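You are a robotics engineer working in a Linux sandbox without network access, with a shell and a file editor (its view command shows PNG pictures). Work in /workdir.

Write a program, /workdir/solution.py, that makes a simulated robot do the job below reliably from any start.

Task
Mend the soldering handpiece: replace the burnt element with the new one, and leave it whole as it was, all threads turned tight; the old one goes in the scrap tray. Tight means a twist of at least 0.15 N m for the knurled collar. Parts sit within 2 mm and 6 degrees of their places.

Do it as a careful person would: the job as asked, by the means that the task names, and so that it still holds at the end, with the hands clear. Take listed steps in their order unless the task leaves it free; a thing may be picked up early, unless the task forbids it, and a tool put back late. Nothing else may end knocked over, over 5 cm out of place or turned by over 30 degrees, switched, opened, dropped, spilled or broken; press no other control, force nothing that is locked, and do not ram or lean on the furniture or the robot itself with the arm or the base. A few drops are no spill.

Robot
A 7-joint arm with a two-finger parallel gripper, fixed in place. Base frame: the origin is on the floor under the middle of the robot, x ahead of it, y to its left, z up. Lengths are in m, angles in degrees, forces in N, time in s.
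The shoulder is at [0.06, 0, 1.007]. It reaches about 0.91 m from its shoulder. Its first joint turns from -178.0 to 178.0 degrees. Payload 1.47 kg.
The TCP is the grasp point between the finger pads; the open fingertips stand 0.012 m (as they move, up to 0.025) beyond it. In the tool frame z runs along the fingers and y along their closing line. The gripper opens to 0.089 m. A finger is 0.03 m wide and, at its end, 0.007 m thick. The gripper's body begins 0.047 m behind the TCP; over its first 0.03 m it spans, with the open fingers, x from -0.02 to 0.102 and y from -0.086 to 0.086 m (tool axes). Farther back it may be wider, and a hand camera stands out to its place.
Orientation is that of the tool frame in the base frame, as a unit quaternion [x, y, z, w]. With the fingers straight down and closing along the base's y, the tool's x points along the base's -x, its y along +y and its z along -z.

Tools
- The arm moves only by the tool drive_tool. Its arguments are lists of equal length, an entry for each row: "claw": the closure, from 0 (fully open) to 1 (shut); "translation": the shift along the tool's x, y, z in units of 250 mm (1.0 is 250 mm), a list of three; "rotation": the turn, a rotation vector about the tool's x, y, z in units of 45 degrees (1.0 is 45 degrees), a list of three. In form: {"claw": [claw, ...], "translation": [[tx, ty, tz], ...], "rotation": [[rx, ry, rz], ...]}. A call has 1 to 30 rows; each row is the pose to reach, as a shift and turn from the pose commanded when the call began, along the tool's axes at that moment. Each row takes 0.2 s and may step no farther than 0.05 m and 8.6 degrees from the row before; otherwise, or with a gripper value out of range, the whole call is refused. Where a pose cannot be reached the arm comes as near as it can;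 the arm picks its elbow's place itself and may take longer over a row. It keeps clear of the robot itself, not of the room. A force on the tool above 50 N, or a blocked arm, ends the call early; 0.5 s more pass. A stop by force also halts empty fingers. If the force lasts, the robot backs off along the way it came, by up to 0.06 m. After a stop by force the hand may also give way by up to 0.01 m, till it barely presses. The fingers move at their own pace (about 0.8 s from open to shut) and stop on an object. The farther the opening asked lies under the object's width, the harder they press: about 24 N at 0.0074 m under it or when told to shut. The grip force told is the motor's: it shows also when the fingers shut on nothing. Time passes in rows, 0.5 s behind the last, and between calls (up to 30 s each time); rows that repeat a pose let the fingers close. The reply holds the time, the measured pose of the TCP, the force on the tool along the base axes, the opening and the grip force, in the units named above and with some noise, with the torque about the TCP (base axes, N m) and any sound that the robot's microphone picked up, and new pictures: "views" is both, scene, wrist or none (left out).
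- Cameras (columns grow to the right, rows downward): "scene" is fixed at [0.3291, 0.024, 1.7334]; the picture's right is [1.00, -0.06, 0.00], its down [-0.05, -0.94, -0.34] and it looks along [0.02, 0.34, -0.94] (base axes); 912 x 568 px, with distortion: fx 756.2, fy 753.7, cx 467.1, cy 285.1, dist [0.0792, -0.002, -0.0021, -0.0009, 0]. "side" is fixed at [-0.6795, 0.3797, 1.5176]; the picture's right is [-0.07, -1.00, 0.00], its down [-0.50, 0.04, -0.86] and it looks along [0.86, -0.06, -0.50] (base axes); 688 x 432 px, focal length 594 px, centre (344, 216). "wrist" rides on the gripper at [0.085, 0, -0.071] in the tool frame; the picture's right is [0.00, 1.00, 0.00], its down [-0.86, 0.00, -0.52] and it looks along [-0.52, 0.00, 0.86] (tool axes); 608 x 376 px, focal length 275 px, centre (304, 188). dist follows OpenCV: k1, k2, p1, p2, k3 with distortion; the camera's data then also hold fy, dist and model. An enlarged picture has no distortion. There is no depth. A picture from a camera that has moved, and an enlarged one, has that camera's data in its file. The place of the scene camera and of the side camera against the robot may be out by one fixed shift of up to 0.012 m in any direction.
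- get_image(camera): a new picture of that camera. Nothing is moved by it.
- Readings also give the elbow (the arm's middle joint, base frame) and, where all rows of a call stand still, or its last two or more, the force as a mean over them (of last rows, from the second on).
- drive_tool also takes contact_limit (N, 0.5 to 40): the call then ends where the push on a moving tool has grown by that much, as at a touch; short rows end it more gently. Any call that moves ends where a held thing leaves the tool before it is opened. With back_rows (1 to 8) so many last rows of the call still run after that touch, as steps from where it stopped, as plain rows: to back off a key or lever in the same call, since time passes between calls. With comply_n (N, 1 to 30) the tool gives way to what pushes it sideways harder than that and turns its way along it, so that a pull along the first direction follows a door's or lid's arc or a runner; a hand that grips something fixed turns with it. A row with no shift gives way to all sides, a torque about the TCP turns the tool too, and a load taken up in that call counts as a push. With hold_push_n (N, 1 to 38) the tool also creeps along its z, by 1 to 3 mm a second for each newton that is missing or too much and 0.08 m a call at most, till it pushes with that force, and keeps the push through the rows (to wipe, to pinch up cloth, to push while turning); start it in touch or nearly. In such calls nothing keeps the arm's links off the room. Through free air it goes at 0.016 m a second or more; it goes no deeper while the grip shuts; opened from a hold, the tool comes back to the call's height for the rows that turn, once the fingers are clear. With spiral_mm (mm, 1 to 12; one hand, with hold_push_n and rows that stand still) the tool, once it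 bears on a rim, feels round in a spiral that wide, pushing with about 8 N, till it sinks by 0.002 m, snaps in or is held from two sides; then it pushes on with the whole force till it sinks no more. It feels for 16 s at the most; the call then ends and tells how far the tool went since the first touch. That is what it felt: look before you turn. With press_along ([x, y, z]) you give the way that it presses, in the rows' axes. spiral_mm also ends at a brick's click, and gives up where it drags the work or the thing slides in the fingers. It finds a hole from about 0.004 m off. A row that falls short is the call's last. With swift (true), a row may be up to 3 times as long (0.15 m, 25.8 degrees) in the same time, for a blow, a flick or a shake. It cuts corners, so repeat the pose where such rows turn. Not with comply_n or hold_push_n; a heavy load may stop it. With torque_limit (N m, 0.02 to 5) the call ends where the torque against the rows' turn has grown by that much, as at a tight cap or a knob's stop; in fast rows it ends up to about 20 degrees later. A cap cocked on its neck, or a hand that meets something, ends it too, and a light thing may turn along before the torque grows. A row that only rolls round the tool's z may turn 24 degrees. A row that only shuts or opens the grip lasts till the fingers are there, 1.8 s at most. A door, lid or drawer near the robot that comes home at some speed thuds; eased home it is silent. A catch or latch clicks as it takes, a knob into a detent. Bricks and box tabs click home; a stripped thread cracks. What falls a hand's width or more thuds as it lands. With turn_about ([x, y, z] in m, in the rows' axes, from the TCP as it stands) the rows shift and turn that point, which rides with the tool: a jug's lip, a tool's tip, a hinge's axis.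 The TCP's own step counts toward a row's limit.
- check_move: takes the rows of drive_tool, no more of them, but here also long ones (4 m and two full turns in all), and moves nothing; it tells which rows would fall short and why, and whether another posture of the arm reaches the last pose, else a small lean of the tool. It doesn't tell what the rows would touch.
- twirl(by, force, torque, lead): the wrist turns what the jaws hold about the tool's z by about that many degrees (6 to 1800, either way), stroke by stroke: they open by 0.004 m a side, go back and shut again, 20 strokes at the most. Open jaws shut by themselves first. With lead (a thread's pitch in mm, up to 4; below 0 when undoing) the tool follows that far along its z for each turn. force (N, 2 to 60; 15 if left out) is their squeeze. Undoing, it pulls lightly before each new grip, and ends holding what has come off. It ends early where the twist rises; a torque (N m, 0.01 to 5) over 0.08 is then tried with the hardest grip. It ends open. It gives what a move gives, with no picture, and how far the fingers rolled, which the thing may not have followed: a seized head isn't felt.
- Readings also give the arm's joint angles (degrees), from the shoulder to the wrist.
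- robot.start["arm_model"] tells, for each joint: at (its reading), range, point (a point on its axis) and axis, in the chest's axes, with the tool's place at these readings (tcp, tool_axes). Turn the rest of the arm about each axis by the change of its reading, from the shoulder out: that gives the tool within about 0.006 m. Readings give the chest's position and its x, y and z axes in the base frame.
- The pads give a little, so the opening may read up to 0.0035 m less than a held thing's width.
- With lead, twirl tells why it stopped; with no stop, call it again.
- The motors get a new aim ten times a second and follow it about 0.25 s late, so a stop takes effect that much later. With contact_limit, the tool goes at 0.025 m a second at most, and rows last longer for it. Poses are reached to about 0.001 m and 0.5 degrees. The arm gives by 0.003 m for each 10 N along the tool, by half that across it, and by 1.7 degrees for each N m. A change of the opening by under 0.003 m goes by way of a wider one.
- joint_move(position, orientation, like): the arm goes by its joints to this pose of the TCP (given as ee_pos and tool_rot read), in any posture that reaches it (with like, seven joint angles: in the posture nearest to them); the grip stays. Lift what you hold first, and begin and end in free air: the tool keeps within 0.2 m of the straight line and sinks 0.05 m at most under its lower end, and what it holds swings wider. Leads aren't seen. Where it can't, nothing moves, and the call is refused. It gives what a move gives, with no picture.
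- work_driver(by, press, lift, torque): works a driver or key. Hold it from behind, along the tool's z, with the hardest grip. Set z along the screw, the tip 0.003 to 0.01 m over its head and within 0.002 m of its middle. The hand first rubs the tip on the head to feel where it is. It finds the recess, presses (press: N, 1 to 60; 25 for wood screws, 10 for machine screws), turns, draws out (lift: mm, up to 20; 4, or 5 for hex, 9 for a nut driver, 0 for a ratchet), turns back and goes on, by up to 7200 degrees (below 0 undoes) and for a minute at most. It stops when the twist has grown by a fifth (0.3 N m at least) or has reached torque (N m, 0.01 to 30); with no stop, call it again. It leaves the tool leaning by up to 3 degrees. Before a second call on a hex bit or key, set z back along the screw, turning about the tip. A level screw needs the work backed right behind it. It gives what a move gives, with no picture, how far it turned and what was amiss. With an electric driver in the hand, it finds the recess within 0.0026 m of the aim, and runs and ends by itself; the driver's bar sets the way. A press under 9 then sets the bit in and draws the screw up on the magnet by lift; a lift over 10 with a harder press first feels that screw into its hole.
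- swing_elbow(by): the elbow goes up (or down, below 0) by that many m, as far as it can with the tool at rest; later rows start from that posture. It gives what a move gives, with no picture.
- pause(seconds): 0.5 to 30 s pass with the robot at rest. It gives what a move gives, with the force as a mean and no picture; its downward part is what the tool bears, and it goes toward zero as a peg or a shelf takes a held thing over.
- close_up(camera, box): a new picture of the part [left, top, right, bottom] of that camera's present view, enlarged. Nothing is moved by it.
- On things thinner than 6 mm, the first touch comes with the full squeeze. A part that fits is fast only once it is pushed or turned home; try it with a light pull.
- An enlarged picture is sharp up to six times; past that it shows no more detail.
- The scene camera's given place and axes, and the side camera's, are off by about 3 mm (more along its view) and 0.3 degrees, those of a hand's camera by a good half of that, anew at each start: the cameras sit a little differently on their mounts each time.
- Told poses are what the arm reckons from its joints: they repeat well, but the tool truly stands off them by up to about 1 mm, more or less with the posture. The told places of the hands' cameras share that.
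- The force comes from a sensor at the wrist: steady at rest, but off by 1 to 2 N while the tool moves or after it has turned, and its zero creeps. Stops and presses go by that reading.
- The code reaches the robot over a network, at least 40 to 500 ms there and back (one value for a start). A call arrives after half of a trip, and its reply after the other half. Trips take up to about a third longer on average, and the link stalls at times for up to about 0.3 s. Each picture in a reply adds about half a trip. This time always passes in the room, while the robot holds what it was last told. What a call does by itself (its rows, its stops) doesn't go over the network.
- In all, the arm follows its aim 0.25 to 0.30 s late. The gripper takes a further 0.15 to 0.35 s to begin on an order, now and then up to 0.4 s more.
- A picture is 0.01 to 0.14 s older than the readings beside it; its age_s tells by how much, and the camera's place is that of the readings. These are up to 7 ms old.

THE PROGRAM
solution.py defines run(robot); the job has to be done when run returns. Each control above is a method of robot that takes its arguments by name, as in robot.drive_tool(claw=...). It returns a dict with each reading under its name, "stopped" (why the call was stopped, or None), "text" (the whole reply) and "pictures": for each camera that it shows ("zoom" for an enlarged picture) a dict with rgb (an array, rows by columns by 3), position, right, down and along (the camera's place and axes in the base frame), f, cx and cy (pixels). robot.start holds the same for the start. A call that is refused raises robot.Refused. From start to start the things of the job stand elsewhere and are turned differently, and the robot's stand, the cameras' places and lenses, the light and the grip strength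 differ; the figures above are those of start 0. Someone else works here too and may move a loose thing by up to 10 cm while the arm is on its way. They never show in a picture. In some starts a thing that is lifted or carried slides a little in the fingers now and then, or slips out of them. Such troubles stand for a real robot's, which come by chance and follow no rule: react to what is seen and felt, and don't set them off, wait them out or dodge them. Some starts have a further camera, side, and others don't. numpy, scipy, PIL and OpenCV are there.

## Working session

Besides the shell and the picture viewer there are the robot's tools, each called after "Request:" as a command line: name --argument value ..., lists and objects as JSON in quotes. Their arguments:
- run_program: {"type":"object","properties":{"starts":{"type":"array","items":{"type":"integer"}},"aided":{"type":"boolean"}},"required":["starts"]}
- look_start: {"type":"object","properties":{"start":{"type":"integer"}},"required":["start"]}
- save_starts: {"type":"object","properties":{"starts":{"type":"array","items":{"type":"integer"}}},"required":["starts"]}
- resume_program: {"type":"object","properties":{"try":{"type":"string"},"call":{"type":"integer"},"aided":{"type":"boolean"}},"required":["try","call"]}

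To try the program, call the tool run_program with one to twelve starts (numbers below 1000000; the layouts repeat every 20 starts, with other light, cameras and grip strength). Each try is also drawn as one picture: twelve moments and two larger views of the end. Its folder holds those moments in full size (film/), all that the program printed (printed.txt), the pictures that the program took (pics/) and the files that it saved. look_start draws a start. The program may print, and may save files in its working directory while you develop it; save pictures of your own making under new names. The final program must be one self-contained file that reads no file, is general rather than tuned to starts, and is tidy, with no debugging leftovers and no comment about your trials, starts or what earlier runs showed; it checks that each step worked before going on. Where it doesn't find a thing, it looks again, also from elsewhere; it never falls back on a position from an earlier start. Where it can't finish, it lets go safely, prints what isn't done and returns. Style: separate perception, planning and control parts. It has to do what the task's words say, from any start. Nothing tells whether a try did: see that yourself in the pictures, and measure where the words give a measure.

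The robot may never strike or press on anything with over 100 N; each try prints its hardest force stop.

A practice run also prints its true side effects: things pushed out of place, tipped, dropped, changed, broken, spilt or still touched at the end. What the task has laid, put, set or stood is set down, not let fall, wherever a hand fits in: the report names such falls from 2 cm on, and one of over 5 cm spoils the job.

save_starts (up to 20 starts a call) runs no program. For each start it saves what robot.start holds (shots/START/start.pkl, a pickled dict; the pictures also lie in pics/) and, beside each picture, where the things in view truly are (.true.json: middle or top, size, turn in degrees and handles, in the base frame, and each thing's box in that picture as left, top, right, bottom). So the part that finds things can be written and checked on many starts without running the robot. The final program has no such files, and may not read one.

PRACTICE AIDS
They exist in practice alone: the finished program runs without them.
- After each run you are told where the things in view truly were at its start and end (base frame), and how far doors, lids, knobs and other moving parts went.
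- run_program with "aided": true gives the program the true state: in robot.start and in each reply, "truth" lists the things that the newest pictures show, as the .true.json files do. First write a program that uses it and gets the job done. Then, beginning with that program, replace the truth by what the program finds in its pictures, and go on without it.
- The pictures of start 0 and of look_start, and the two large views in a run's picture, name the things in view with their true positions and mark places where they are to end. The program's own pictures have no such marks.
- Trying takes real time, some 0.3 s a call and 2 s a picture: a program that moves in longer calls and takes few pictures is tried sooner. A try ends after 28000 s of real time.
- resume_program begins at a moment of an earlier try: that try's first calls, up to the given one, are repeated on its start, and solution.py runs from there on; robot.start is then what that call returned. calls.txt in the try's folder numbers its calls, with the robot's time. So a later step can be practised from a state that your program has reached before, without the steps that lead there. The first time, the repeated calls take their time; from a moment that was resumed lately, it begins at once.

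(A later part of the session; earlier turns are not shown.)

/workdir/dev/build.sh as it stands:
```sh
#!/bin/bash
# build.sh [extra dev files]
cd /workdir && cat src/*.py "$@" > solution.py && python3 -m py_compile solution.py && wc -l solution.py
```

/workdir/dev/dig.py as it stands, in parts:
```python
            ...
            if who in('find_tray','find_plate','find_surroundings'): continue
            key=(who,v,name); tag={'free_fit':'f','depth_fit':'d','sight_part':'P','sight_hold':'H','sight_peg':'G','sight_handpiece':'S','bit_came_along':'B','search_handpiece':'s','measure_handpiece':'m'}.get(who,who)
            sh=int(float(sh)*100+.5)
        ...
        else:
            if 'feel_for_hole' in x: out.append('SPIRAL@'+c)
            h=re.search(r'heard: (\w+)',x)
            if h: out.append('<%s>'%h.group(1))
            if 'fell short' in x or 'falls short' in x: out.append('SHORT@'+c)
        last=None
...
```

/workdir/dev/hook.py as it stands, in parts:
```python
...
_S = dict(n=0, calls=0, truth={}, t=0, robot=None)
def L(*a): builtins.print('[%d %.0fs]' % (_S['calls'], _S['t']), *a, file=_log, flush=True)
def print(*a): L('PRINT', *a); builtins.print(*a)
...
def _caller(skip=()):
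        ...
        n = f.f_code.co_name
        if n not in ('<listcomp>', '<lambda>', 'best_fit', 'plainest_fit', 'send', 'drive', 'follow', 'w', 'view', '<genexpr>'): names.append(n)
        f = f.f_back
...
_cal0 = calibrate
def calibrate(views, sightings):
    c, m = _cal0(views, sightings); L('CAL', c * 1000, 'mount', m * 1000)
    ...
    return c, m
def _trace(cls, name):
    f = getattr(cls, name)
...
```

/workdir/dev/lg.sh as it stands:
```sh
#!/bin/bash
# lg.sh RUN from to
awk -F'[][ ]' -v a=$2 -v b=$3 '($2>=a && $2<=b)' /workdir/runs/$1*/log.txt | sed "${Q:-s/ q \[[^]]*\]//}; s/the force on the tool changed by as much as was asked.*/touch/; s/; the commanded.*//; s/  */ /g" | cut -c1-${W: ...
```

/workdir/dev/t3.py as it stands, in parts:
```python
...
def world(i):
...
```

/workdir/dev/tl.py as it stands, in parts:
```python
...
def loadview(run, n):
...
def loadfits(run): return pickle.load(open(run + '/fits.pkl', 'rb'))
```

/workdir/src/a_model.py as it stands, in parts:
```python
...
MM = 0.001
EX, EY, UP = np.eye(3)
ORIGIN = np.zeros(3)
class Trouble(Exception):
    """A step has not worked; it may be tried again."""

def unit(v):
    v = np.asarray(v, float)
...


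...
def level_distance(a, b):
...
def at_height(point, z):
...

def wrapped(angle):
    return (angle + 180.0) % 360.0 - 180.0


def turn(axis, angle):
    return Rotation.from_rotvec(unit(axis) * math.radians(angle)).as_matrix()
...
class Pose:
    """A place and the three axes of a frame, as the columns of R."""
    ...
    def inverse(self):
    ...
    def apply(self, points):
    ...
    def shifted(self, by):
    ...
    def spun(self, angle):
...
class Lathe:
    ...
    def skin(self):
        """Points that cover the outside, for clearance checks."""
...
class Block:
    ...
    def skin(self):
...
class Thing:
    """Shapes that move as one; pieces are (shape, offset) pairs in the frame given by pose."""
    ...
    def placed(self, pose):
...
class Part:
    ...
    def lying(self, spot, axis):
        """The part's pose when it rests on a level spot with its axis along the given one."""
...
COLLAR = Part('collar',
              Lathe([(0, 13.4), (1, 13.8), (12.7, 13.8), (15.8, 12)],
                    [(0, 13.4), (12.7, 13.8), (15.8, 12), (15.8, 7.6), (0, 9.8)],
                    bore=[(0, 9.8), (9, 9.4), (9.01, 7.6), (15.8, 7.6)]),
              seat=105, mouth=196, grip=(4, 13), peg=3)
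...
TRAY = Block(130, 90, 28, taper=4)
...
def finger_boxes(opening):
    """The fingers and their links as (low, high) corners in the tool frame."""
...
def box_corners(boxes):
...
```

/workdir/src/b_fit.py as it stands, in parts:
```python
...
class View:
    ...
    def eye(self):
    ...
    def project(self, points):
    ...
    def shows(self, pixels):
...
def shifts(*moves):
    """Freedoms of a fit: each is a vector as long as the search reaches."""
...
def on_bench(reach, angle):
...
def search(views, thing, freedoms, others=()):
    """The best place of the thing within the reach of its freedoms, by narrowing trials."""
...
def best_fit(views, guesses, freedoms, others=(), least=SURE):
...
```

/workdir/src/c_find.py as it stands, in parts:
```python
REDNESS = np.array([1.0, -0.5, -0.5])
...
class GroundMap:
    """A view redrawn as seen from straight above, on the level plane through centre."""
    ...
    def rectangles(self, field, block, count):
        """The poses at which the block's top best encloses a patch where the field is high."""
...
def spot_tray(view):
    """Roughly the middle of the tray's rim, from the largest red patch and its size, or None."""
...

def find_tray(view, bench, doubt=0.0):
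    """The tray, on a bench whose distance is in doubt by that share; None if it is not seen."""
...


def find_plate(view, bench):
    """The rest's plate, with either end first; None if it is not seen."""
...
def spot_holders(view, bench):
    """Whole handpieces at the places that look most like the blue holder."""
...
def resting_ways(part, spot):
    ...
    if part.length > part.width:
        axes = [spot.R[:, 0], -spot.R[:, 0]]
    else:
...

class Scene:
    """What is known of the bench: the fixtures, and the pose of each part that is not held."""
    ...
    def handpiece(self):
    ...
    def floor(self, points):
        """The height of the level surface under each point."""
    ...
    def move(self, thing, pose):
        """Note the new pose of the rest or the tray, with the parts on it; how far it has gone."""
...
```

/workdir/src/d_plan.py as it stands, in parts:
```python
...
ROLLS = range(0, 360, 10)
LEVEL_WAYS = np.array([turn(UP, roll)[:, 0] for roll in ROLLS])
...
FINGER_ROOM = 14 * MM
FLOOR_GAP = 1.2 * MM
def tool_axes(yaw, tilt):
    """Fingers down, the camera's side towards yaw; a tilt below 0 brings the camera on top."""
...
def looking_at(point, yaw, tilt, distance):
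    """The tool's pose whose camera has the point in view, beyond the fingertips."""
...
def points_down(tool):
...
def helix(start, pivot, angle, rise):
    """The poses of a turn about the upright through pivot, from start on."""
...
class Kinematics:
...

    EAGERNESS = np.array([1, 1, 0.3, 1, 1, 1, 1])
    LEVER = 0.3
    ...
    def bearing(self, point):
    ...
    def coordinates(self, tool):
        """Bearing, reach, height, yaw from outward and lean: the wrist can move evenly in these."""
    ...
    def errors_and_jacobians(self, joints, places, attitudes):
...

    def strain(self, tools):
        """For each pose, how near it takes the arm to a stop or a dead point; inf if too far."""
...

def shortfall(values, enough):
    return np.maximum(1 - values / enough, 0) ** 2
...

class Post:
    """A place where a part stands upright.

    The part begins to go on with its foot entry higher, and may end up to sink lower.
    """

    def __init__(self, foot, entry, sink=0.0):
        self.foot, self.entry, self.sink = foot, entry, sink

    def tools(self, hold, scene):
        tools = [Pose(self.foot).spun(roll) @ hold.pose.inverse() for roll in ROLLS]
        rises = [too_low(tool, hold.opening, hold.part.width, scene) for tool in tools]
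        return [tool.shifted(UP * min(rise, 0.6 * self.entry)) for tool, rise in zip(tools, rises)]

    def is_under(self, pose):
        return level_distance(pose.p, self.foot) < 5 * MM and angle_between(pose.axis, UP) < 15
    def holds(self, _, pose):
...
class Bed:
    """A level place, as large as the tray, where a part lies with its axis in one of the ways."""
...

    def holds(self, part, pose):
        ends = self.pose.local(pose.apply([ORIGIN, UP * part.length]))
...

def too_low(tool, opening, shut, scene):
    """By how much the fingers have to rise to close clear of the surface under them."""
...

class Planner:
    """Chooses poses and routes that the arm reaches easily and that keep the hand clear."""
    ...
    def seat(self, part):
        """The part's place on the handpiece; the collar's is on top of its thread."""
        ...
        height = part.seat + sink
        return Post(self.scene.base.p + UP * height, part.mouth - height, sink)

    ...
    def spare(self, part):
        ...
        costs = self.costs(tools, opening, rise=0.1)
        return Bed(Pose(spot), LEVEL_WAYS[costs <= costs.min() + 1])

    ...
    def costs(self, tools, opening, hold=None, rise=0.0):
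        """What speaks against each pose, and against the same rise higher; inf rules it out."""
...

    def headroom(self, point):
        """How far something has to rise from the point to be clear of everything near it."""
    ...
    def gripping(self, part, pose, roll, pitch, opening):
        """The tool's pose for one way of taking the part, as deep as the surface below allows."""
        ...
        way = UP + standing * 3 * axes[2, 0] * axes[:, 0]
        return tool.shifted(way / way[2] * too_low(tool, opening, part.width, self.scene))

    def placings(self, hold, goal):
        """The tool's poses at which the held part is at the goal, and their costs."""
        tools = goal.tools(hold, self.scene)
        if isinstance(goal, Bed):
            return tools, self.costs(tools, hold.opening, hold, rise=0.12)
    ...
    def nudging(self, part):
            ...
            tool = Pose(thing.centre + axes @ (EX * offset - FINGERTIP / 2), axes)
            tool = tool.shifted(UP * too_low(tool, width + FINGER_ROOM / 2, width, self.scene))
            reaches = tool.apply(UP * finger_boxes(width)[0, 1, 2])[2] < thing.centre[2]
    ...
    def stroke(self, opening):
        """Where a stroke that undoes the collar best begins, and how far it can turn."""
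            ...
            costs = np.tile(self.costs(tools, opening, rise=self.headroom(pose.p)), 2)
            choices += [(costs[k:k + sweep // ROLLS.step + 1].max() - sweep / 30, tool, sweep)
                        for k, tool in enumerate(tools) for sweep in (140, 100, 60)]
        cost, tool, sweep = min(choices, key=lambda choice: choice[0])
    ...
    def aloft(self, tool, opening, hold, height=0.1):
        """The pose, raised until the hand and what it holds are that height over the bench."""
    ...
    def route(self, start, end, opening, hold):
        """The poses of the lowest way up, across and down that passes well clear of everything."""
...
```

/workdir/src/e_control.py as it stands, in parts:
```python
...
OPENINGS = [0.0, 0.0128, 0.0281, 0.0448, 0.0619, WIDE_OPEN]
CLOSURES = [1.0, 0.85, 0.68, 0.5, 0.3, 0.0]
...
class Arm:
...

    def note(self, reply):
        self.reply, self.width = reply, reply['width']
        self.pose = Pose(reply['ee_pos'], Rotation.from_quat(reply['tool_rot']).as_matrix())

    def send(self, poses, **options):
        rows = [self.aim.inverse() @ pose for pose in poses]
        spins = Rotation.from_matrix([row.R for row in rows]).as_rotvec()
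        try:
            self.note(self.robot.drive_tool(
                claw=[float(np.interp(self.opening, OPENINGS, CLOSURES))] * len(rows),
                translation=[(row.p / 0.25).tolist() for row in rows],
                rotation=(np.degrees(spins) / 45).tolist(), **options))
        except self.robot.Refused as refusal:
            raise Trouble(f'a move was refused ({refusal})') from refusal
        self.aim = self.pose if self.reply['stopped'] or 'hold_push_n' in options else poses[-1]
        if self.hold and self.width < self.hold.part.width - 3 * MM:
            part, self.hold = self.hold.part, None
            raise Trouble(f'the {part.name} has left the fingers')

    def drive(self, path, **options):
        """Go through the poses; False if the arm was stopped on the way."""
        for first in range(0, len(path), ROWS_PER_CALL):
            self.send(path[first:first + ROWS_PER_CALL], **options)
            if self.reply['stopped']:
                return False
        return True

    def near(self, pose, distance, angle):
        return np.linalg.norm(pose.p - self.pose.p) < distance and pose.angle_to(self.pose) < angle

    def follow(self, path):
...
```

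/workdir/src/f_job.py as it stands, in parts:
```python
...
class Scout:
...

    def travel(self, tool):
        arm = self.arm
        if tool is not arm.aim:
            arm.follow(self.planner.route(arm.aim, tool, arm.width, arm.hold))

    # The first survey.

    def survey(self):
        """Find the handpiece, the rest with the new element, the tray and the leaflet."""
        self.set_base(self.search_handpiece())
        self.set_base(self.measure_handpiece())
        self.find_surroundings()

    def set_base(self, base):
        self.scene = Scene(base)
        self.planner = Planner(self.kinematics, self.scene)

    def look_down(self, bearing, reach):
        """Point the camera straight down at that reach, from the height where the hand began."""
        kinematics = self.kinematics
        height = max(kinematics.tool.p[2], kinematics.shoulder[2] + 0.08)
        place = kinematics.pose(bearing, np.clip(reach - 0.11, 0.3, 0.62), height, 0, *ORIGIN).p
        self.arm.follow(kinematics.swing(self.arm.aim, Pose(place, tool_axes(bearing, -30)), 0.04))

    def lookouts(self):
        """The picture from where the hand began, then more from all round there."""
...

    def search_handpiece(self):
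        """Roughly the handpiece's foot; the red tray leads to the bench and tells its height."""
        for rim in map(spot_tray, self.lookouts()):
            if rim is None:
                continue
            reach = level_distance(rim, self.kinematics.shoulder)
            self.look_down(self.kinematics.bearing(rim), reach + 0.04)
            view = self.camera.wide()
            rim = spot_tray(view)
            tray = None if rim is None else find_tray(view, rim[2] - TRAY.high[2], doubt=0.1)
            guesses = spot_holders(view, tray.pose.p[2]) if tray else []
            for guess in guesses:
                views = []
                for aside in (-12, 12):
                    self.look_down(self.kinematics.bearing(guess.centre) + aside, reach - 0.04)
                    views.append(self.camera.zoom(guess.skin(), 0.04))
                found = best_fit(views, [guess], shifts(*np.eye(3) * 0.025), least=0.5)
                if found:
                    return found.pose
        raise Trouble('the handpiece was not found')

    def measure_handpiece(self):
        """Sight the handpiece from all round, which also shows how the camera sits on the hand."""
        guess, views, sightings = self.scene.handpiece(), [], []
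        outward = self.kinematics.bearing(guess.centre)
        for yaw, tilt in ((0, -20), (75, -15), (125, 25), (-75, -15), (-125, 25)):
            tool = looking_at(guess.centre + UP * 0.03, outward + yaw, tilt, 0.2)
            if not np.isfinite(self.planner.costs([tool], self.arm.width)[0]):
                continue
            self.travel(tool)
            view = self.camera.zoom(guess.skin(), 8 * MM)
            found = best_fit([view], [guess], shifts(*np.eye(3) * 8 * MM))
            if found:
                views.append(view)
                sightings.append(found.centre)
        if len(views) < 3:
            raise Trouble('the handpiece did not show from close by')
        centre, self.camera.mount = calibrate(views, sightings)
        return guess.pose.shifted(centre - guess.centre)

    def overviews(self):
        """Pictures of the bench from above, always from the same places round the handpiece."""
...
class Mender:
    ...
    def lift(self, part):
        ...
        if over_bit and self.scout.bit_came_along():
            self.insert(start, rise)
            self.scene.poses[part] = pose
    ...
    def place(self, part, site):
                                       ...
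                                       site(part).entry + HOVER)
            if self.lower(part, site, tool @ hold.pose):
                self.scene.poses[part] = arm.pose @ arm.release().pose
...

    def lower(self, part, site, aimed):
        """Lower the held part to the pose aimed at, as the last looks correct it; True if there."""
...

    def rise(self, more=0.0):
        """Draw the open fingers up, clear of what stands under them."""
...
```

```bash
cd /workdir && python3 - <<'E'
import re,glob,numpy as np
for run in sorted(glob.glob('runs/01[45]_*')):
    Q=[]
    for l in open(run+'/log.txt'):
        m=re.search(r' q \[([^\]]*)\]',l)
        if m: Q.append([int(x) for x in m.group(1).split()])
    Q=np.array(Q); print(run[5:], 'min',Q.min(0),'max',Q.max(0),'q3 every 25:',Q[::25,2])
E
cat dev/t3.py | head -16
```

```text
014_start0 min [  10  -46  -45   75  -48    4 -137] max [ 96  47  33 151  52  97 118] q3 every 25: [ -4  26  22  20  -2   3 -15 -21 -15 -12  -9 -19 -22  14]
014_start23 min [  16  -12  -53   22  -64   -6 -102] max [ 98  60  42 126  66 104 102] q3 every 25: [ -3  40  41  41  12  12  -7  23  14   4 -21  22 -48]
015_start24 min [  34  -80 -116   62  -81   -8 -117] max [176  55   8 153  63 104 101] q3 every 25: [ -5 -37 -21 -46 -44 -93 -35 -44 -95]
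015_start26 min [   2  -45 -102   54  -66   17  -97] max [176  70  76 133  53  95 109] q3 every 25: [  0  66  63  62  76  72  20  47  22  10   5 -12 -88]
015_start29 min [ -11  -61  -25   51  -73   -3 -121] max [ 67  53  46 152  41 115 176] q3 every 25: [  8 -13 -14  -8  24  32  42  40  35  26  18  13]
015_start30 min [ -28  -64  -13   77  -69   -9 -139] max [ 70  42  65 157  84 103 154] q3 every 25: [12 15 16 17 16 45 55 61 33 26 34 45 35 33]
015_start34 min [ -16  -61  -67   60  -62   15 -100] max [129  68  74 148  30 103 118] q3 every 25: [ -2 -43 -53  69  48  42  53  45  40  54 -66  60]
015_start35 min [ 149  -88  -26   95  -89  149 -176] max [ 149  -88  -26   95  -89  149 -175] q3 every 25: [-26]
015_start39 min [ -78  -64  -16   68  -72    6 -100] max [ 86  44 138 154  42 115 153] q3 every 25: [  5 -15   1  10  13  42  40 123 128  78  90 112 106  92  98]
exec(open('/workdir/dev/tl.py').read())
def world(i):
    s=pickle.load(open(f'shots/{i}/start.pkl','rb')); T={}
    for c in('scene','side','wrist'):
        for t in json.load(open(f'shots/{i}/pics/000_{c}.true.json'))['things']: T[t['name']]=t
    sc=Scene(Pose(at_height(T['knurled collar']['centre'],.74),turn(UP,45)))
    if 'black peg rest' in T: sc.rest=Thing(REST,Pose(at_height(T['black peg rest']['centre'],.74),turn(UP,T['black peg rest']['yaw']+90)))
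    else:
        R=turn(UP,T['new element']['yaw']+90); sc.rest=Thing(REST,Pose(at_height(T['new element']['centre'],.74)+R[:,0]*.08,R))
    sc.tray=Thing([(TRAY,ORIGIN)],Pose(at_height(T['scrap']['top'],.74),turn(UP,T['scrap']['yaw']+90)))
    u=turn(UP,45)[:,0]; d=max(sc.base.p@u+.13,sc.rest.pose.apply([.11,0,0])@u+.04)
    sc.leaflet=Pose(sc.base.p+u*(d-sc.base.p@u),turn(UP,45))
    K=Kinematics(s); P=Planner(K,sc); sc.poses[NEW]=Pose(P.peg(NEW).foot)
    return K,sc,P
if __name__=='__main__':
  for i in map(int,sys.argv[1:]):
```

```bash
cd /workdir && cat > dev/u4.py <<'E'
__name__='x'
exec(open('/workdir/dev/t3.py').read())
for i in range(20):
    K,sc,P=world(i); op=COLLAR.width+FINGER_ROOM
    tool,sweep=P.stroke(op); y0=K.coordinates(tool)[3]
    pose=Pose(sc.poses[COLLAR].p); b=K.bearing(pose.p)
    tools=[P.gripping(COLLAR,pose,b+y,-30,op) for y in range(-140,141,20)]
    print(i,'reach %.2f'%level_distance(pose.p,K.shoulder),'start %d sweep %d'%(y0,sweep),np.round(P.costs(tools,op,rise=.11),1))
E
python3 dev/u4.py
```

```text
0 reach 0.52 start -146 sweep 140 [3.5 2.6 2.5 2.4 2.4 2.5 3.  3.5 3.  2.5 2.4 2.4 2.5 2.6 3.5]
1 reach 0.58 start -51 sweep 140 [inf 2.9 2.4 2.4 2.4 2.4 2.8 3.2 2.8 2.4 2.4 2.4 2.5 2.9 inf]
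2 reach 0.62 start -50 sweep 140 [inf inf 2.8 2.4 2.4 2.4 2.6 2.8 2.6 2.4 2.3 2.4 2.8 inf inf]
3 reach 0.68 start -84 sweep 140 [inf inf inf 2.7 2.2 2.1 2.3 2.5 2.6 2.7 2.7 3.1 inf inf inf]
4 reach 0.50 start -134 sweep 100 [3.4 2.7 2.4 2.4 2.4 2.5 3.1 3.8 3.2 2.5 2.4 2.4 2.4 2.8 3.7]
5 reach 0.59 start -61 sweep 140 [inf 3.3 2.4 2.2 2.2 2.3 2.8 3.1 2.7 2.6 2.6 2.6 2.7 3.8 inf]
6 reach 0.64 start -59 sweep 140 [inf inf 3.2 2.4 2.4 2.3 2.5 2.7 2.5 2.3 2.4 2.4 3.2 inf inf]
7 reach 0.58 start -51 sweep 140 [inf 2.9 2.4 2.4 2.4 2.4 2.8 3.2 2.8 2.4 2.4 2.4 2.5 2.9 inf]
8 reach 0.53 start -146 sweep 140 [3.2 2.6 2.3 2.3 2.3 2.6 3.4 3.7 3.1 3.2 3.  2.7 3.  4.  inf]
9 reach 0.52 start -146 sweep 140 [3.5 2.6 2.5 2.4 2.4 2.5 3.  3.5 3.  2.5 2.4 2.4 2.5 2.6 3.5]
10 reach 0.48 start 29 sweep 100 [3.6 2.7 2.4 2.4 2.4 2.5 3.3 4.  3.2 2.6 2.4 2.4 2.5 2.7 3.6]
11 reach 0.58 start -51 sweep 140 [inf 2.9 2.4 2.4 2.4 2.4 2.8 3.2 2.8 2.4 2.4 2.4 2.5 2.9 inf]
12 reach 0.63 start -55 sweep 140 [inf inf 2.9 2.3 2.2 2.1 2.6 2.8 2.7 2.8 2.8 2.8 3.5 inf inf]
13 reach 0.58 start -56 sweep 140 [inf 3.  2.4 2.4 2.4 2.4 2.8 3.2 2.7 2.4 2.4 2.3 2.5 3.  inf]
14 reach 0.59 start -61 sweep 140 [inf 3.3 2.4 2.2 2.2 2.3 2.8 3.1 2.7 2.6 2.6 2.6 2.7 3.7 inf]
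15 reach 0.62 start -46 sweep 140 [inf inf 2.8 2.4 2.3 2.4 2.6 2.8 2.6 2.4 2.3 2.4 2.8 inf inf]
16 reach 0.59 start -61 sweep 140 [inf 3.3 2.4 2.3 2.4 2.4 2.7 3.1 2.7 2.4 2.4 2.4 2.5 3.4 inf]
17 reach 0.53 start 29 sweep 100 [3.5 2.7 2.4 2.4 2.4 2.5 3.  3.5 3.  2.5 2.4 2.4 2.5 2.6 3.4]
18 reach 0.54 start -62 sweep 140 [3.6 2.7 2.5 2.4 2.4 2.5 2.9 3.4 2.9 2.4 2.4 2.4 2.4 2.7 3.6]
19 reach 0.50 start 7 sweep 140 [3.5 2.7 2.5 2.4 2.4 2.5 3.1 3.8 3.1 2.5 2.4 2.4 2.4 2.7 3.5]
```

```bash
cd /workdir && for r in 014_start0 014_start23 015_start29 015_start30 015_start34 015_start39; do python3 dev/dig.py $r | grep -o "SCREW_COLLAR.*" | cut -c1-420; done; n=$(grep -m1 -o "^\[[0-9]* [0-9]*s\] >> tighten" runs/015_start34/log.txt | tr -d '[' | cut -d' ' -f1);  W=170 dev/lg.sh 015_start34 $((n-5)) $((n+18)) | grep -v twist
```

```text
SCREW_COLLAR@345 t-0.00 t-0.01 t-0.00 t.00 t.02 t.00 t.01 t-0.01 t.02 t-0.00 t.01 t-0.01 t.02 t.01 t-0.00 t.02 t-0.01 t.31 t.36 t-0.01 f82 d61 RESURVEY@433 f84 d83 
SCREW_COLLAR@351 t.40 t.35 t.02 f95 d75 RESURVEY@411 f89 d85 
SCREW_COLLAR@304 t.00 t-0.00 t.04 t.03 t.05 t.05 t.04 t.04 t.05 t.03 t.05 t.03 t.02 t.09 t.03 t.02 t.04 t.35 t.34 t.01 f89 d63 RESURVEY@375 f82 d80 
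SCREW_COLLAR@327 t.01 t.02 t.03 t.00 t.06 t.02 t.03 t.01 t-0.00 t.00 t.03 t-0.00 t-0.00 t-0.00 t-0.00 t.02 t-0.01 t.22 t.37 t.37 t.02 f90 d61 RESURVEY@416 f86 d82 
SCREW_COLLAR@305 t.21 t.17 t.24 t.21 t.16 t.14 t.19 t.20 t.24 t.24 t.31 t.35 t-0.03 f82 d57 RESURVEY@375 f90 d82 
SCREW_COLLAR@330 t.10 t.05 t.08 t.08 t.09 t.10 t.09 t.07 t.10 t.05 t.08 t.07 t.02 t.06 t.03 t.06 t.08 t-0.01 t-0.05 t-0.02 t-0.02 t-0.03 t-0.02 t-0.06 t-0.00 t-0.04 t-0.04 t-0.04 t-0.01 t-0.00 t.02 t.02 t-0.03 t-0.05 t.32 t.35 t-0.01 f95 d63 RESURVEY@442 f88 d81 
[353 847s] open<grip 2 tip [357. 513. 849.5] F [2.1, 1.7, -0.1] Mz -0.01 w 0.0274 
[354 852s] screw_collar<screw_on 19 tip [355.4 512.6 848.7] F [-3.9, -2.2, 0.7] Mz 0.07 w 0.0281 
[355 854s] open<release 2 tip [356.2 512.5 848.6] F [-1.4, -0.2, -1.0] Mz 0.05 w 0.0421 
[356 858s] screw_collar<screw_on 20 tip [356.9 513.1 849.7] F [-0.2, -0.1, 0.3] Mz -0.02 w 0.0421 
[357 860s] open<grip 2 tip [356.8 513.1 849.8] F [0.3, 2.4, 0.1] Mz -0.1 w 0.0274 
[358 862s] screw_collar<screw_on 19 tip [358.5 510.4 849.9] F [0.0, -1.4, 0.1] Mz -0.19 w 0.0281 stopped in row 4: the torque grew by the amount asked
[358 862s] >> tighten
[359 863s] tighten<screw_collar 2 tip [358.6 510.2 850. ] F [2.0, -1.0, -0.3] Mz 0.19 w 0.0277 
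[360 864s] tighten<screw_collar 2 tip [358.4 509.9 850.3] F [1.7, -3.3, 0.2] Mz 0.18 w 0.0277 
[361 865s] tighten<screw_collar 2 tip [358.6 509.5 850.5] F [1.6, -3.2, 0.4] Mz 0.25 w 0.0277 
[362 866s] tighten<screw_collar 2 tip [358.7 509.1 850.5] F [1.3, -3.4, 2.0] Mz 0.22 w 0.0274 
[363 867s] tighten<screw_collar 2 tip [358.5 509. 850.4] F [0.8, -5.4, 2.5] Mz 0.19 w 0.0274 
[364 868s] tighten<screw_collar 2 tip [358.1 509.6 850.4] F [3.0, -1.4, -0.5] Mz 0.1 w 0.0274 
[365 870s] tighten<screw_collar 2 tip [357.9 509.6 850.4] F [1.7, -2.1, -0.5] Mz 0.18 w 0.0274 
[366 871s] tighten<screw_collar 2 tip [357.8 510. 850.3] F [0.8, -3.7, 1.8] Mz 0.21 w 0.0266 
[367 872s] tighten<screw_collar 2 tip [357.7 510.5 850.1] F [1.2, -0.7, -0.6] Mz 0.23 w 0.0274 
[368 873s] tighten<screw_collar 2 tip [357.6 510.9 850.4] F [2.0, -0.7, -0.8] Mz 0.22 w 0.0274 
[369 874s] tighten<screw_collar 2 tip [357.7 510.7 850.4] F [1.3, -0.5, -1.0] Mz 0.3 w 0.0274 
[370 875s] tighten<screw_collar 2 tip [357.5 510.6 850.5] F [2.2, 0.5, -0.9] Mz 0.32 w 0.0274 
[371 877s] open<release 2 tip [357. 510.7 850. ] F [-0.6, 0.6, -0.8] Mz -0.03 w 0.041 
[372 880s] go<rise 10 tip [356.7 510.5 958.6] F [-0.3, 0.2, -1.1] Mz -0.01 w 0.041 
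[372 880s] >> locate collar
[373 880s] FIT#134 free_fit<examine collar [85] share 0.82 at [356.09 512.34 844.56] moved [-0.28 -0.18 -7.12] 3.4deg tilt 3.4 TRUTH err [-0.56 -0.35 -0.55] tilt 0 0.3s
[373 880s] FIT#135 free_fit<examine collar [85] share 0.69 at [357.34 512.44 856.16] moved [ 0.42 -0.17 -12.52] 2.1deg tilt 2.1 TRUTH err [ 0.15 -0.34 11.05] tilt 0 0.2s
[373 880s] FIT#136 free_fit<examine collar [85] share 0.61 at [359.58 513.41 868.13] moved [ 1.54 0.35 -17.65] 9.7deg tilt 9.7 TRUTH err [ 1.26 0.18 22.91] tilt 0 0.2s
[373 880s] FIT#137 free_fit<examine collar [85] share 0.50 at [354.46 514.33 890.95] moved [ -2.31 1.14 -11.72] 2.6deg tilt 2.6 TRUTH err [-2.59 0.97 45.84] tilt 0 0.3s
[373 880s] FIT#138 free_fit<examine collar [85] share 0.48 at [351.83 513.27 904.62] moved [ -4.04 1.02 -15.11] 7.5deg tilt 7.5 TRUTH err [-4.32 0.85 59.46] tilt 0 0.3s
[373 880s] FIT#139 free_fit<examine collar [85] share 0.48 at [352.99 519.6 929.78] moved [-2.86 5.99 -6.98] 8.5deg tilt 8.5 TRUTH err [-3.14 5.82 84.59] tilt 0 0.4s
[374 887s] travel<examine 19 tip [270.9 542.7 979.1] F [-0.3, -1.4, 0.7] Mz 0.13 w 0.041 
[375 887s] FIT#140 depth_fit<examine collar [86] share 0.57 at [356.14 512.26 845.38] moved [-0.04 -0.05 0.82] 0.7deg tilt 3.0 TRUTH err [-0.59 -0.41 0.27] tilt 0 0.4s
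[375 887s] >> resurvey
[376 893s] travel<overviews 23 tip [327.9 462.4 997.2] F [-0.7, 0.2, -1.0] Mz -0.02 w 0.041 
```

```bash
cd /workdir && cp -r src dev/src_bak_015 && python3 - <<'E'
import re
def sub(f,a,b,n=1):
    s=open(f).read(); assert s.count(a)>=1,(f,a); assert n!=1 or s.count(a)==1,(f,a,s.count(a)); open(f,'w').write(s.replace(a,b))
def between(f,a,b,new):
    s=open(f).read(); i=s.index(a); j=s.index(b,i); open(f,'w').write(s[:i]+new+s[j:])
open('dev/ed.py','w').write('''def sub(f,a,b):
    f='/workdir/src/'+f+'.py'; s=open(f).read(); assert s.count(a)==1,(f,a,s.count(a)); open(f,'w').write(s.replace(a,b))
def between(f,a,b,new):
    f='/workdir/src/'+f+'.py'; s=open(f).read(); assert s.count(a)==1,(f,a,s.count(a)); i=s.index(a); j=s.index(b,i+1); open(f,'w').write(s[:i]+new+s[j:])
''')
exec(open('dev/ed.py').read())
sub('a_model','''def wrapped(angle):
    return (angle + 180.0) % 360.0 - 180.0


''','')
between('d_plan','    def strain(self, tools):','def shortfall','''    def postures(self, tools):
        """For each pose: joint angles with the elbow up, whether they reach it, and how freely
        the tool can move from there."""
        places, attitudes = np.array([t.p for t in tools]), np.array([t.R for t in tools])
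        bearings, _, _, yaws, *_ = np.array([self.coordinates(t) for t in tools]).T
        joints = np.tile(self.ELBOW_UP, (len(tools), 1))
        joints[:, 0], joints[:, -1] = bearings, -yaws
        for _ in range(16):
            errors, J = self.errors_and_jacobians(joints, places, attitudes)
            JT = J.transpose(0, 2, 1)
            steps = (JT @ np.linalg.solve(J @ JT + 2e-4 * np.eye(6), errors[..., None]))[..., 0]
            steps = np.degrees(steps) * self.EAGERNESS
            joints += steps / np.maximum(np.abs(steps).max(1, keepdims=True) / 15, 1)
        reached = (np.abs(errors).max(1) < MM) & (np.abs(yaws) < 150)
        return joints, reached, np.linalg.svd(J, compute_uv=False)[:, -1]

    def strain(self, tools):
        """For each pose, how near it takes the arm to a stop or a dead point; inf if too far."""
        joints, reached, freedom = self.postures(tools)
        *_, forearm, wrist, roll = joints.T
        margin = np.minimum(joints - self.limits[:, 0], self.limits[:, 1] - joints)
        strain = (3 * shortfall(margin, 40).sum(1) + 2.5 * shortfall(freedom, 0.09)
                  + 1.5 * shortfall(wrist, 30) + (forearm / 90) ** 2 + (roll / 150) ** 4)
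        return np.where(reached & (margin.min(1) > 12), strain, np.inf)


''')
sub('d_plan','''    EAGERNESS = np.array''','''    ELBOW_UP = np.array([0, 0, 0, 90.0, 0, 90.0, 0])
    EAGERNESS = np.array''')
sub('d_plan','sweep / 30','sweep / 50')
between('d_plan','class Post:','    def is_under','''class Post:
    """A place where a part stands upright; a firm one does not slide when it is pushed.

    The part begins to go on with its foot entry higher, and may end up to sink lower.
    """

    def __init__(self, foot, entry, sink=0.0, firm=False):
        self.foot, self.entry, self.sink, self.firm = foot, entry, sink, firm

    def poses(self, part, scene):
        return [Pose(self.foot).spun(roll) for roll in ROLLS]

''')
between('d_plan','''    def tools(self, hold, scene):
        spot''','    def holds(self, part, pose):','''    def poses(self, part, scene):
        spot = at_height(self.pose.p, scene.floor(self.pose.p))
        return [part.lying(spot, way).spun(roll)
                for way in self.ways for roll in (ROLLS if way[2] > 0.5 else (0, 180))]

''')
between('d_plan','def too_low(','class Planner','')
sub('d_plan','part.mouth - height, sink)','part.mouth - height, sink, firm=True)')
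sub('d_plan','''        return Bed(Pose(spot), LEVEL_WAYS[costs <= costs.min() + 1])''','''        return Bed(Pose(spot), [UP, *LEVEL_WAYS[costs <= costs.min() + 1]])''')
sub('d_plan','''    def headroom(self, point):''','''    def too_low(self, tool, opening, shut):
        """By how much the fingers have to rise to close clear of the surface under them."""
        pads = np.concatenate([finger_boxes(opening)[::4], finger_boxes(shut)[::4]])
        corners = tool.apply(box_corners(pads))
        return max((self.scene.floor(corners) - corners[..., 2]).max() + FLOOR_GAP, 0.0)

    def headroom(self, point):''')
sub('d_plan','too_low(tool, opening, part.width, self.scene))','self.too_low(tool, opening, part.width))')
sub('d_plan','too_low(tool, width + FINGER_ROOM / 2, width, self.scene))','self.too_low(tool, width + FINGER_ROOM / 2, width))')
sub('d_plan','''        tools = goal.tools(hold, self.scene)
''','''        tools = [pose @ hold.pose.inverse() for pose in goal.poses(hold.part, self.scene)]
        tools = [tool.shifted(UP * self.too_low(tool, hold.opening, hold.part.width))
                 for tool in tools if points_down(tool)]
''')
sub('c_find','axes = [spot.R[:, 0], -spot.R[:, 0]]','axes = [spot.R[:, 0], -spot.R[:, 0], UP]')
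between('e_control','    def note(self, reply):','    def drive(self','''    def note(self, reply):
        self.reply, self.width, self.joints = reply, reply['width'], np.array(reply['joint angles'])
        self.pose = Pose(reply['ee_pos'], Rotation.from_quat(reply['tool_rot']).as_matrix())

    def order(self, control, goal, **arguments):
        """Call a control that moves the tool to the goal, or without one, to where it may end."""
        try:
            self.note(control(**arguments))
        except self.robot.Refused as refusal:
            raise Trouble(f'a move was refused ({refusal})') from refusal
        self.aim = goal if goal and not self.reply['stopped'] else self.pose
        if self.hold and self.width < self.hold.part.width - 3 * MM:
            part, self.hold = self.hold.part, None
            raise Trouble(f'the {part.name} has left the fingers')

    def send(self, poses, **options):
        rows = [self.aim.inverse() @ pose for pose in poses]
        spins = Rotation.from_matrix([row.R for row in rows]).as_rotvec()
        self.order(self.robot.drive_tool, None if 'hold_push_n' in options else poses[-1],
                   claw=[float(np.interp(self.opening, OPENINGS, CLOSURES))] * len(rows),
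                   translation=[(row.p / 0.25).tolist() for row in rows],
                   rotation=(np.degrees(spins) / 45).tolist(), **options)

    def jump(self, pose, joints):
        """Go to the pose by the joints, in the posture nearest to the given one."""
        self.order(self.robot.joint_move, pose, position=pose.p.tolist(), like=joints.tolist(),
                   orientation=Rotation.from_matrix(pose.R).as_quat().tolist())

''')
between('f_job','    def travel(self, tool):','    # The first survey.','''    def travel(self, tool):
        arm = self.arm
        if tool is not arm.aim:
            self.regroup()
            arm.follow(self.planner.route(arm.aim, tool, arm.width, arm.hold))

    def regroup(self):
        """If the elbow has strayed to one side, bring it back up, high over everything."""
        arm = self.arm
        if abs(arm.joints[2]) > (80 if arm.hold else 45):
            arm.go(self.planner.aloft(arm.aim, arm.width, arm.hold, height=0.33))
            self.jump(arm.aim)

    def jump(self, tool):
        """Go to the pose with the elbow up, or stay if the arm cannot."""
        with contextlib.suppress(Refusal):
            self.arm.jump(tool, self.kinematics.postures([tool])[0][0])

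''')
sub('a_model','''def unit(v):''','''class Refusal(Trouble):
    """The robot has refused a move."""


def unit(v):''')
sub('e_control',"raise Trouble(f'a move was refused","raise Refusal(f'a move was refused")
between('f_job','    def look_down(self','    def lookouts','''    def look_down(self, bearing, reach):
        """Point the camera straight down at that reach, from over the shoulder's height."""
        height = self.kinematics.shoulder[2] + 0.12
        place = self.kinematics.pose(bearing, np.clip(reach - 0.11, 0.3, 0.62), height, 0, *ORIGIN)
        self.jump(Pose(place.p, tool_axes(bearing, -30)))

''')
between('f_job','    def search_handpiece(self','    def overviews','''    def search_handpiece(self):
        """Roughly the handpiece's foot; the red tray leads to the bench and tells its height."""
        shoulder = self.kinematics.shoulder
        for rim in map(spot_tray, self.lookouts()):
            if rim is None:
                continue
            self.look_down(self.kinematics.bearing(rim), level_distance(rim, shoulder) + 0.04)
            view = self.camera.wide()
            rim = spot_tray(view)
            for guess in [] if rim is None else spot_holders(view, rim[2] - TRAY.high[2]):
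                found = self.confirm_handpiece(guess, view.eye)
                if found:
                    return found.pose
        raise Trouble('the handpiece was not found')

    def confirm_handpiece(self, guess, eye):
        """The handpiece near the guess, which was made from the eye; None if it is not there."""
        views, reach = [], level_distance(guess.centre, self.kinematics.shoulder)
        for aside in (-12, 12):
            self.look_down(self.kinematics.bearing(guess.centre) + aside, reach - 0.12)
            views.append(self.camera.zoom(guess.skin(), 0.04))
        if not all(view.shows(view.project(guess.skin())).all() for view in views):
            return None
        guesses = [guess.placed(guess.pose.shifted(share * (guess.pose.p - eye)))
                   for share in (0, -0.06, 0.06)]
        return best_fit(views, guesses, shifts(*np.eye(3) * 0.02))

    def measure_handpiece(self):
        """Sight the handpiece from all round, which also shows how the camera sits on the hand."""
        guess, views = self.scene.handpiece(), []
        outward = self.kinematics.bearing(guess.centre)
        for yaw, tilt in ((0, -20), (75, -15), (125, 25), (-75, -15), (-125, 25)):
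            tool = looking_at(guess.centre + UP * 0.03, outward + yaw, tilt, 0.2)
            if np.isfinite(self.planner.costs([tool], self.arm.width)[0]):
                self.travel(tool)
                views.append(self.camera.zoom(guess.skin(), 8 * MM))
        for reach in (8 * MM, 4 * MM):
            fits = {view: best_fit([view], [guess], shifts(*np.eye(3) * reach)) for view in views}
            sightings = {view: found.centre for view, found in fits.items() if found}
            if len(sightings) < 3:
                raise Trouble('the handpiece did not show from close by')
            centre, self.camera.mount[:] = calibrate(sightings)
            guess = guess.placed(guess.pose.shifted(centre - guess.centre))
        return guess.pose

''')
between('c_find','def calibrate','class Scene','''def calibrate(sightings):
    """The true place of a point that was sighted in several views, and the camera's true mount."""
    rows, targets = [np.hstack([np.zeros((3, 3)), 0.08 * np.eye(3)])], [np.zeros(3)]
    for view, point in sightings.items():
        ray = unit(point - view.eye)
        weight = np.eye(3) - 0.85 * np.outer(ray, ray)
        rows.append(weight @ np.hstack([np.eye(3), -view.tool.R]))
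        targets.append(weight @ (point - view.tool.R @ view.mount))
    return np.split(np.linalg.lstsq(np.vstack(rows), np.hstack(targets), rcond=None)[0], 2)


''')
between('c_find','def find_tray','def find_plate','''def find_tray(view, bench):
    """The tray; None if it is not seen."""
    ground = GroundMap.at_height(view, bench + TRAY.high[2])
    pose, = ground.rectangles(ground.tones @ REDNESS, TRAY, 1)
    return best_fit([view], [Thing([(TRAY, ORIGIN)], pose)], on_bench(8 * MM, 5))


''')
s=open('dev/hook.py').read()
i=s.index('def calibrate(views');j=s.index('def _trace')
s=s[:i]+'''def calibrate(sightings):
    c, m = _cal0(sightings); L('CAL', c * 1000, 'mount', m * 1000)
    return c, m
'''+s[j:]
open('dev/hook.py','w').write(s)
s=open('dev/dig.py').read().replace("'search_handpiece':'s'","'confirm_handpiece':'s'").replace("""            if 'feel_for_hole' in x""","""            if 'jump<regroup' in x or ('jump<jump' in x and int(c)>20): out.append('J')
            if 'feel_for_hole' in x""").replace("if 'fell short' in x or 'falls short' in x","if 'out of reach' in x")
open('dev/dig.py','w').write(s)
s=open('dev/hook.py').read().replace("'send', 'drive',","'send', 'order', 'drive',")
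open('dev/hook.py','w').write(s)
E
python3 dev/u4.py | cut -c1-130
cat > dev/u5.py <<'E'
exec(open('/workdir/dev/tl.py').read())
for run in sorted(glob.glob('/workdir/runs/01[345]_*')):
    F=[f for f in loadfits(run) if f['who'].startswith('find_tray<search')][:1]
    if F: print(run[-11:], spot_tray(loadview(run,F[0]['views'][0]))[2]-.028)
E
python3 dev/u5.py
```

```text
0 reach 0.52 start 35 sweep 100 [3.8 2.9 2.8 2.7 2.6 2.6 3.6 4.8 3.6 2.6 2.6 2.7 2.8 2.9 3.8]
1 reach 0.58 start -101 sweep 60 [inf 3.1 2.7 2.6 2.5 2.5 3.3 4.2 3.2 2.5 2.5 2.6 2.7 3.1 inf]
2 reach 0.62 start 30 sweep 60 [inf inf 2.9 2.6 2.5 2.4 2.9 3.6 2.9 2.4 2.5 2.5 2.9 inf inf]
3 reach 0.68 start -54 sweep 140 [inf inf inf 2.8 2.4 2.3 2.5 2.9 2.5 2.4 2.4 2.8 inf inf inf]
4 reach 0.50 start -134 sweep 100 [3.8 3.  2.8 2.7 2.6 2.7 3.7 5.2 3.7 2.6 2.6 2.7 2.8 3.  3.9]
5 reach 0.59 start 40 sweep 60 [inf 3.5 2.7 2.6 2.5 2.5 3.1 4.  3.1 2.5 2.5 2.6 2.7 3.5 inf]
6 reach 0.64 start 31 sweep 60 [inf inf 3.3 2.5 2.5 2.4 2.8 3.4 2.8 2.4 2.5 2.5 3.3 inf inf]
7 reach 0.58 start -101 sweep 60 [inf 3.1 2.7 2.6 2.5 2.5 3.3 4.2 3.2 2.5 2.5 2.6 2.7 3.1 inf]
8 reach 0.53 start 34 sweep 100 [3.7 3.  2.7 2.7 2.6 2.6 3.5 4.8 3.5 2.6 2.6 2.6 2.8 3.  3.7]
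9 reach 0.52 start 35 sweep 100 [3.8 2.9 2.8 2.7 2.6 2.6 3.6 4.8 3.6 2.6 2.6 2.7 2.8 2.9 3.8]
10 reach 0.48 start -132 sweep 100 [3.9 3.1 2.8 2.7 2.6 2.7 3.9 5.5 3.9 2.7 2.6 2.7 2.8 3.1 3.9]
11 reach 0.58 start -101 sweep 60 [inf 3.1 2.7 2.6 2.5 2.5 3.3 4.2 3.2 2.5 2.5 2.6 2.7 3.1 inf]
12 reach 0.63 start -95 sweep 60 [inf inf 3.  2.6 2.5 2.4 2.8 3.5 2.8 2.4 2.5 2.5 3.  inf inf]
13 reach 0.58 start 45 sweep 60 [inf 3.2 2.7 2.6 2.5 2.5 3.2 4.2 3.2 2.5 2.5 2.6 2.7 3.2 inf]
14 reach 0.59 start -101 sweep 60 [inf 3.5 2.7 2.6 2.5 2.5 3.1 4.  3.1 2.5 2.5 2.6 2.7 3.5 inf]
15 reach 0.62 start 35 sweep 60 [inf inf 2.9 2.6 2.4 2.4 2.9 3.5 2.9 2.4 2.4 2.6 2.9 inf inf]
16 reach 0.59 start 40 sweep 60 [inf 3.5 2.7 2.6 2.5 2.5 3.1 4.  3.1 2.5 2.5 2.6 2.7 3.5 inf]
17 reach 0.53 start -131 sweep 100 [3.8 3.  2.7 2.7 2.6 2.6 3.6 4.8 3.5 2.6 2.6 2.6 2.8 3.  3.7]
18 reach 0.54 start 29 sweep 100 [3.7 3.  2.7 2.6 2.6 2.6 3.4 4.6 3.5 2.5 2.6 2.6 2.7 3.  3.7]
19 reach 0.50 start -134 sweep 100 [3.8 3.  2.8 2.7 2.6 2.7 3.7 5.2 3.7 2.6 2.6 2.7 2.8 3.  3.9]
/014_start0 0.7361801036489449
014_start23 0.7348051830657676
015_start24 0.7272798105819478
015_start26 0.73309167963275
015_start29 0.737054591059342
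015_start30 0.7346353718535796
015_start34 0.7328687564087636
015_start39 0.7505044487718624
```

```bash
cd /workdir && python3 - <<'E'
exec(open('dev/ed.py').read())
sub('d_plan','- sweep / 50','+ 220 / sweep')
sub('d_plan','for sweep in (140, 100, 60)]','for sweep in range(60, 150, 20)]')
sub('d_plan','1.5 * shortfall(wrist, 30)','shortfall(wrist, 20)')
between('f_job','    def lower(self','    def rise(self','''    def lower(self, part, goal, aimed):
        """Lower the held part to the pose aimed at, as the last looks correct it; True if there."""
        arm = self.arm
        if isinstance(goal, Bed):
            arm.feel(aimed.p - (arm.aim @ arm.hold.pose).p - UP * MM, force=2, step=2 * MM)
            return True
        self.scout.sight_hold()
        foot = self.scout.sight_handpiece() if goal.firm else self.scout.sight_peg(part)
        if foot is None:
            return False
        tool = Pose(at_height(foot, aimed.p[2]), aimed.R) @ arm.hold.pose.inverse()
        return self.insert(tool, goal)

    def insert(self, tool, post):
        """Lower the held part onto the post, feeling round if it catches; True if it went on."""
        arm = self.arm
        pushes, slack = (6, 3.5 * MM) if post.firm else (3, post.entry / 2)
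        arm.go(tool.shifted(UP * (post.entry + 6 * MM)))
        for left in reversed(range(pushes)):
            before = arm.pose.p[2]
            arm.feel(UP * (tool.p[2] - arm.aim.p[2] - 4 * MM), force=3, step=2 * MM)
            if arm.pose.p[2] < tool.p[2] + slack:
                return True
            if left and arm.pose.p[2] > before - MM:
                arm.feel_for_hole()
        arm.feel(UP * (tool.p[2] + post.entry + HOVER - arm.aim.p[2]), force=20)
        return False

''')
sub('f_job','self.lower(part, site, tool','self.lower(part, site(part), tool')
sub('f_job','self.insert(start, rise)','self.insert(start, self.planner.seat(part))')
E
python3 dev/u4.py | cut -c1-36 | paste - - -; cat dev/x1.py; bash dev/build.sh dev/hook.py
```

```text
0 reach 0.52 start -126 sweep 100 [3	1 reach 0.58 start -111 sweep 80 [in	2 reach 0.62 start -50 sweep 140 [in
3 reach 0.68 start -54 sweep 140 [in	4 reach 0.50 start 27 sweep 100 [3.8	5 reach 0.59 start -111 sweep 80 [in
6 reach 0.64 start -59 sweep 140 [in	7 reach 0.58 start -111 sweep 80 [in	8 reach 0.53 start -127 sweep 100 [3
9 reach 0.52 start -126 sweep 100 [3	10 reach 0.48 start 29 sweep 100 [3.	11 reach 0.58 start -111 sweep 80 [i
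12 reach 0.63 start -55 sweep 140 [i	13 reach 0.58 start 35 sweep 80 [inf	14 reach 0.59 start -111 sweep 80 [i
15 reach 0.62 start -46 sweep 140 [i	16 reach 0.59 start -111 sweep 80 [i	17 reach 0.53 start 29 sweep 100 [3.
18 reach 0.54 start 29 sweep 100 [3.	19 reach 0.50 start 27 sweep 100 [3.	
def _run0(robot):
    m = Mender(robot); sc = m.scout; sc.camera.mount = np.array([-.4, 1.5, 1.19]) * MM
    sc.set_base(Pose([.42896, .37091, .74], turn(UP, 45)))
    S = m.scene; S.rest = Thing(REST, Pose([.2965, .4517, .74], turn(UP, 38)))
    for p in (NEW, BIT, BARREL, COLLAR): S.poses[p] = Pose(m.planner.peg(p).foot)
    m.arm.open(0.08)
    def look(pts, tilts, margin=2 * MM):
        sc.travel(m.planner.viewpoint(pts.mean(0), m.arm.pose, .08, tilts=tilts)); return sc.camera.zoom(pts, margin)
    C = COLLAR.at(S.poses[COLLAR]).skin()
    for t in ((44,), (25,), (-22,)): look(C, t); L(t, _S['n'])
    E = S.poses[NEW].p
    for t in ((44,), (0,)):
        look(np.array([E + UP * .01]), t, 12 * MM); sc.camera.zoom(np.array([E + UP * .066]), 6 * MM); L(t, _S['n'])
    look(S.rest.pose.apply([[-.11, 0, .006]]), (44,), 32 * MM)
    for t in ((38,), (-22,)): look(S.holder.skin(), t, 15 * MM)
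    sc.travel(looking_at(S.base.p + UP * .03, 45 + 90, 40, .25)); sc.camera.zoom(S.holder.skin(), 15 * MM)
    m.arm.open(0.03)
    X = S.base.p + [-.07, -.08, .05]; R = tool_axes(45, 0)
    sc.travel(Pose(X - R @ FINGERTIP, R)); m.arm.feel(-UP * .06, 3, 2 * MM); L(m.arm.reply['text']); L({k: v for k, v in m.arm.reply.items() if k != 'text'})
    m.arm.feel(UP * .06, 3)
    L(robot.check_move(claw=[.5], translation=[[2, 0, 0]], rotation=[[0, 0, 0]]))
2014 solution.py
```

```bash
cd /workdir && cat > dev/x_break.py <<'E'
def _after():
    m = _S['Mender']; arm = m.arm; pivot = m.scene.base.p
    tool, sweep, hold = m.reach_collar(False); t0 = arm.twist(pivot); arm.grip(hold); ts = []
    for _ in range(14):
        arm.drive(helix(arm.aim, pivot, 0.7, 0)); ts.append(arm.twist(pivot) - t0)
    print('BREAK', np.round(ts, 2)); arm.release(); m.rise()
_S['after'] = _after
E
bash dev/build.sh dev/hook.py dev/x_break.py
```

```text
2021 solution.py
```

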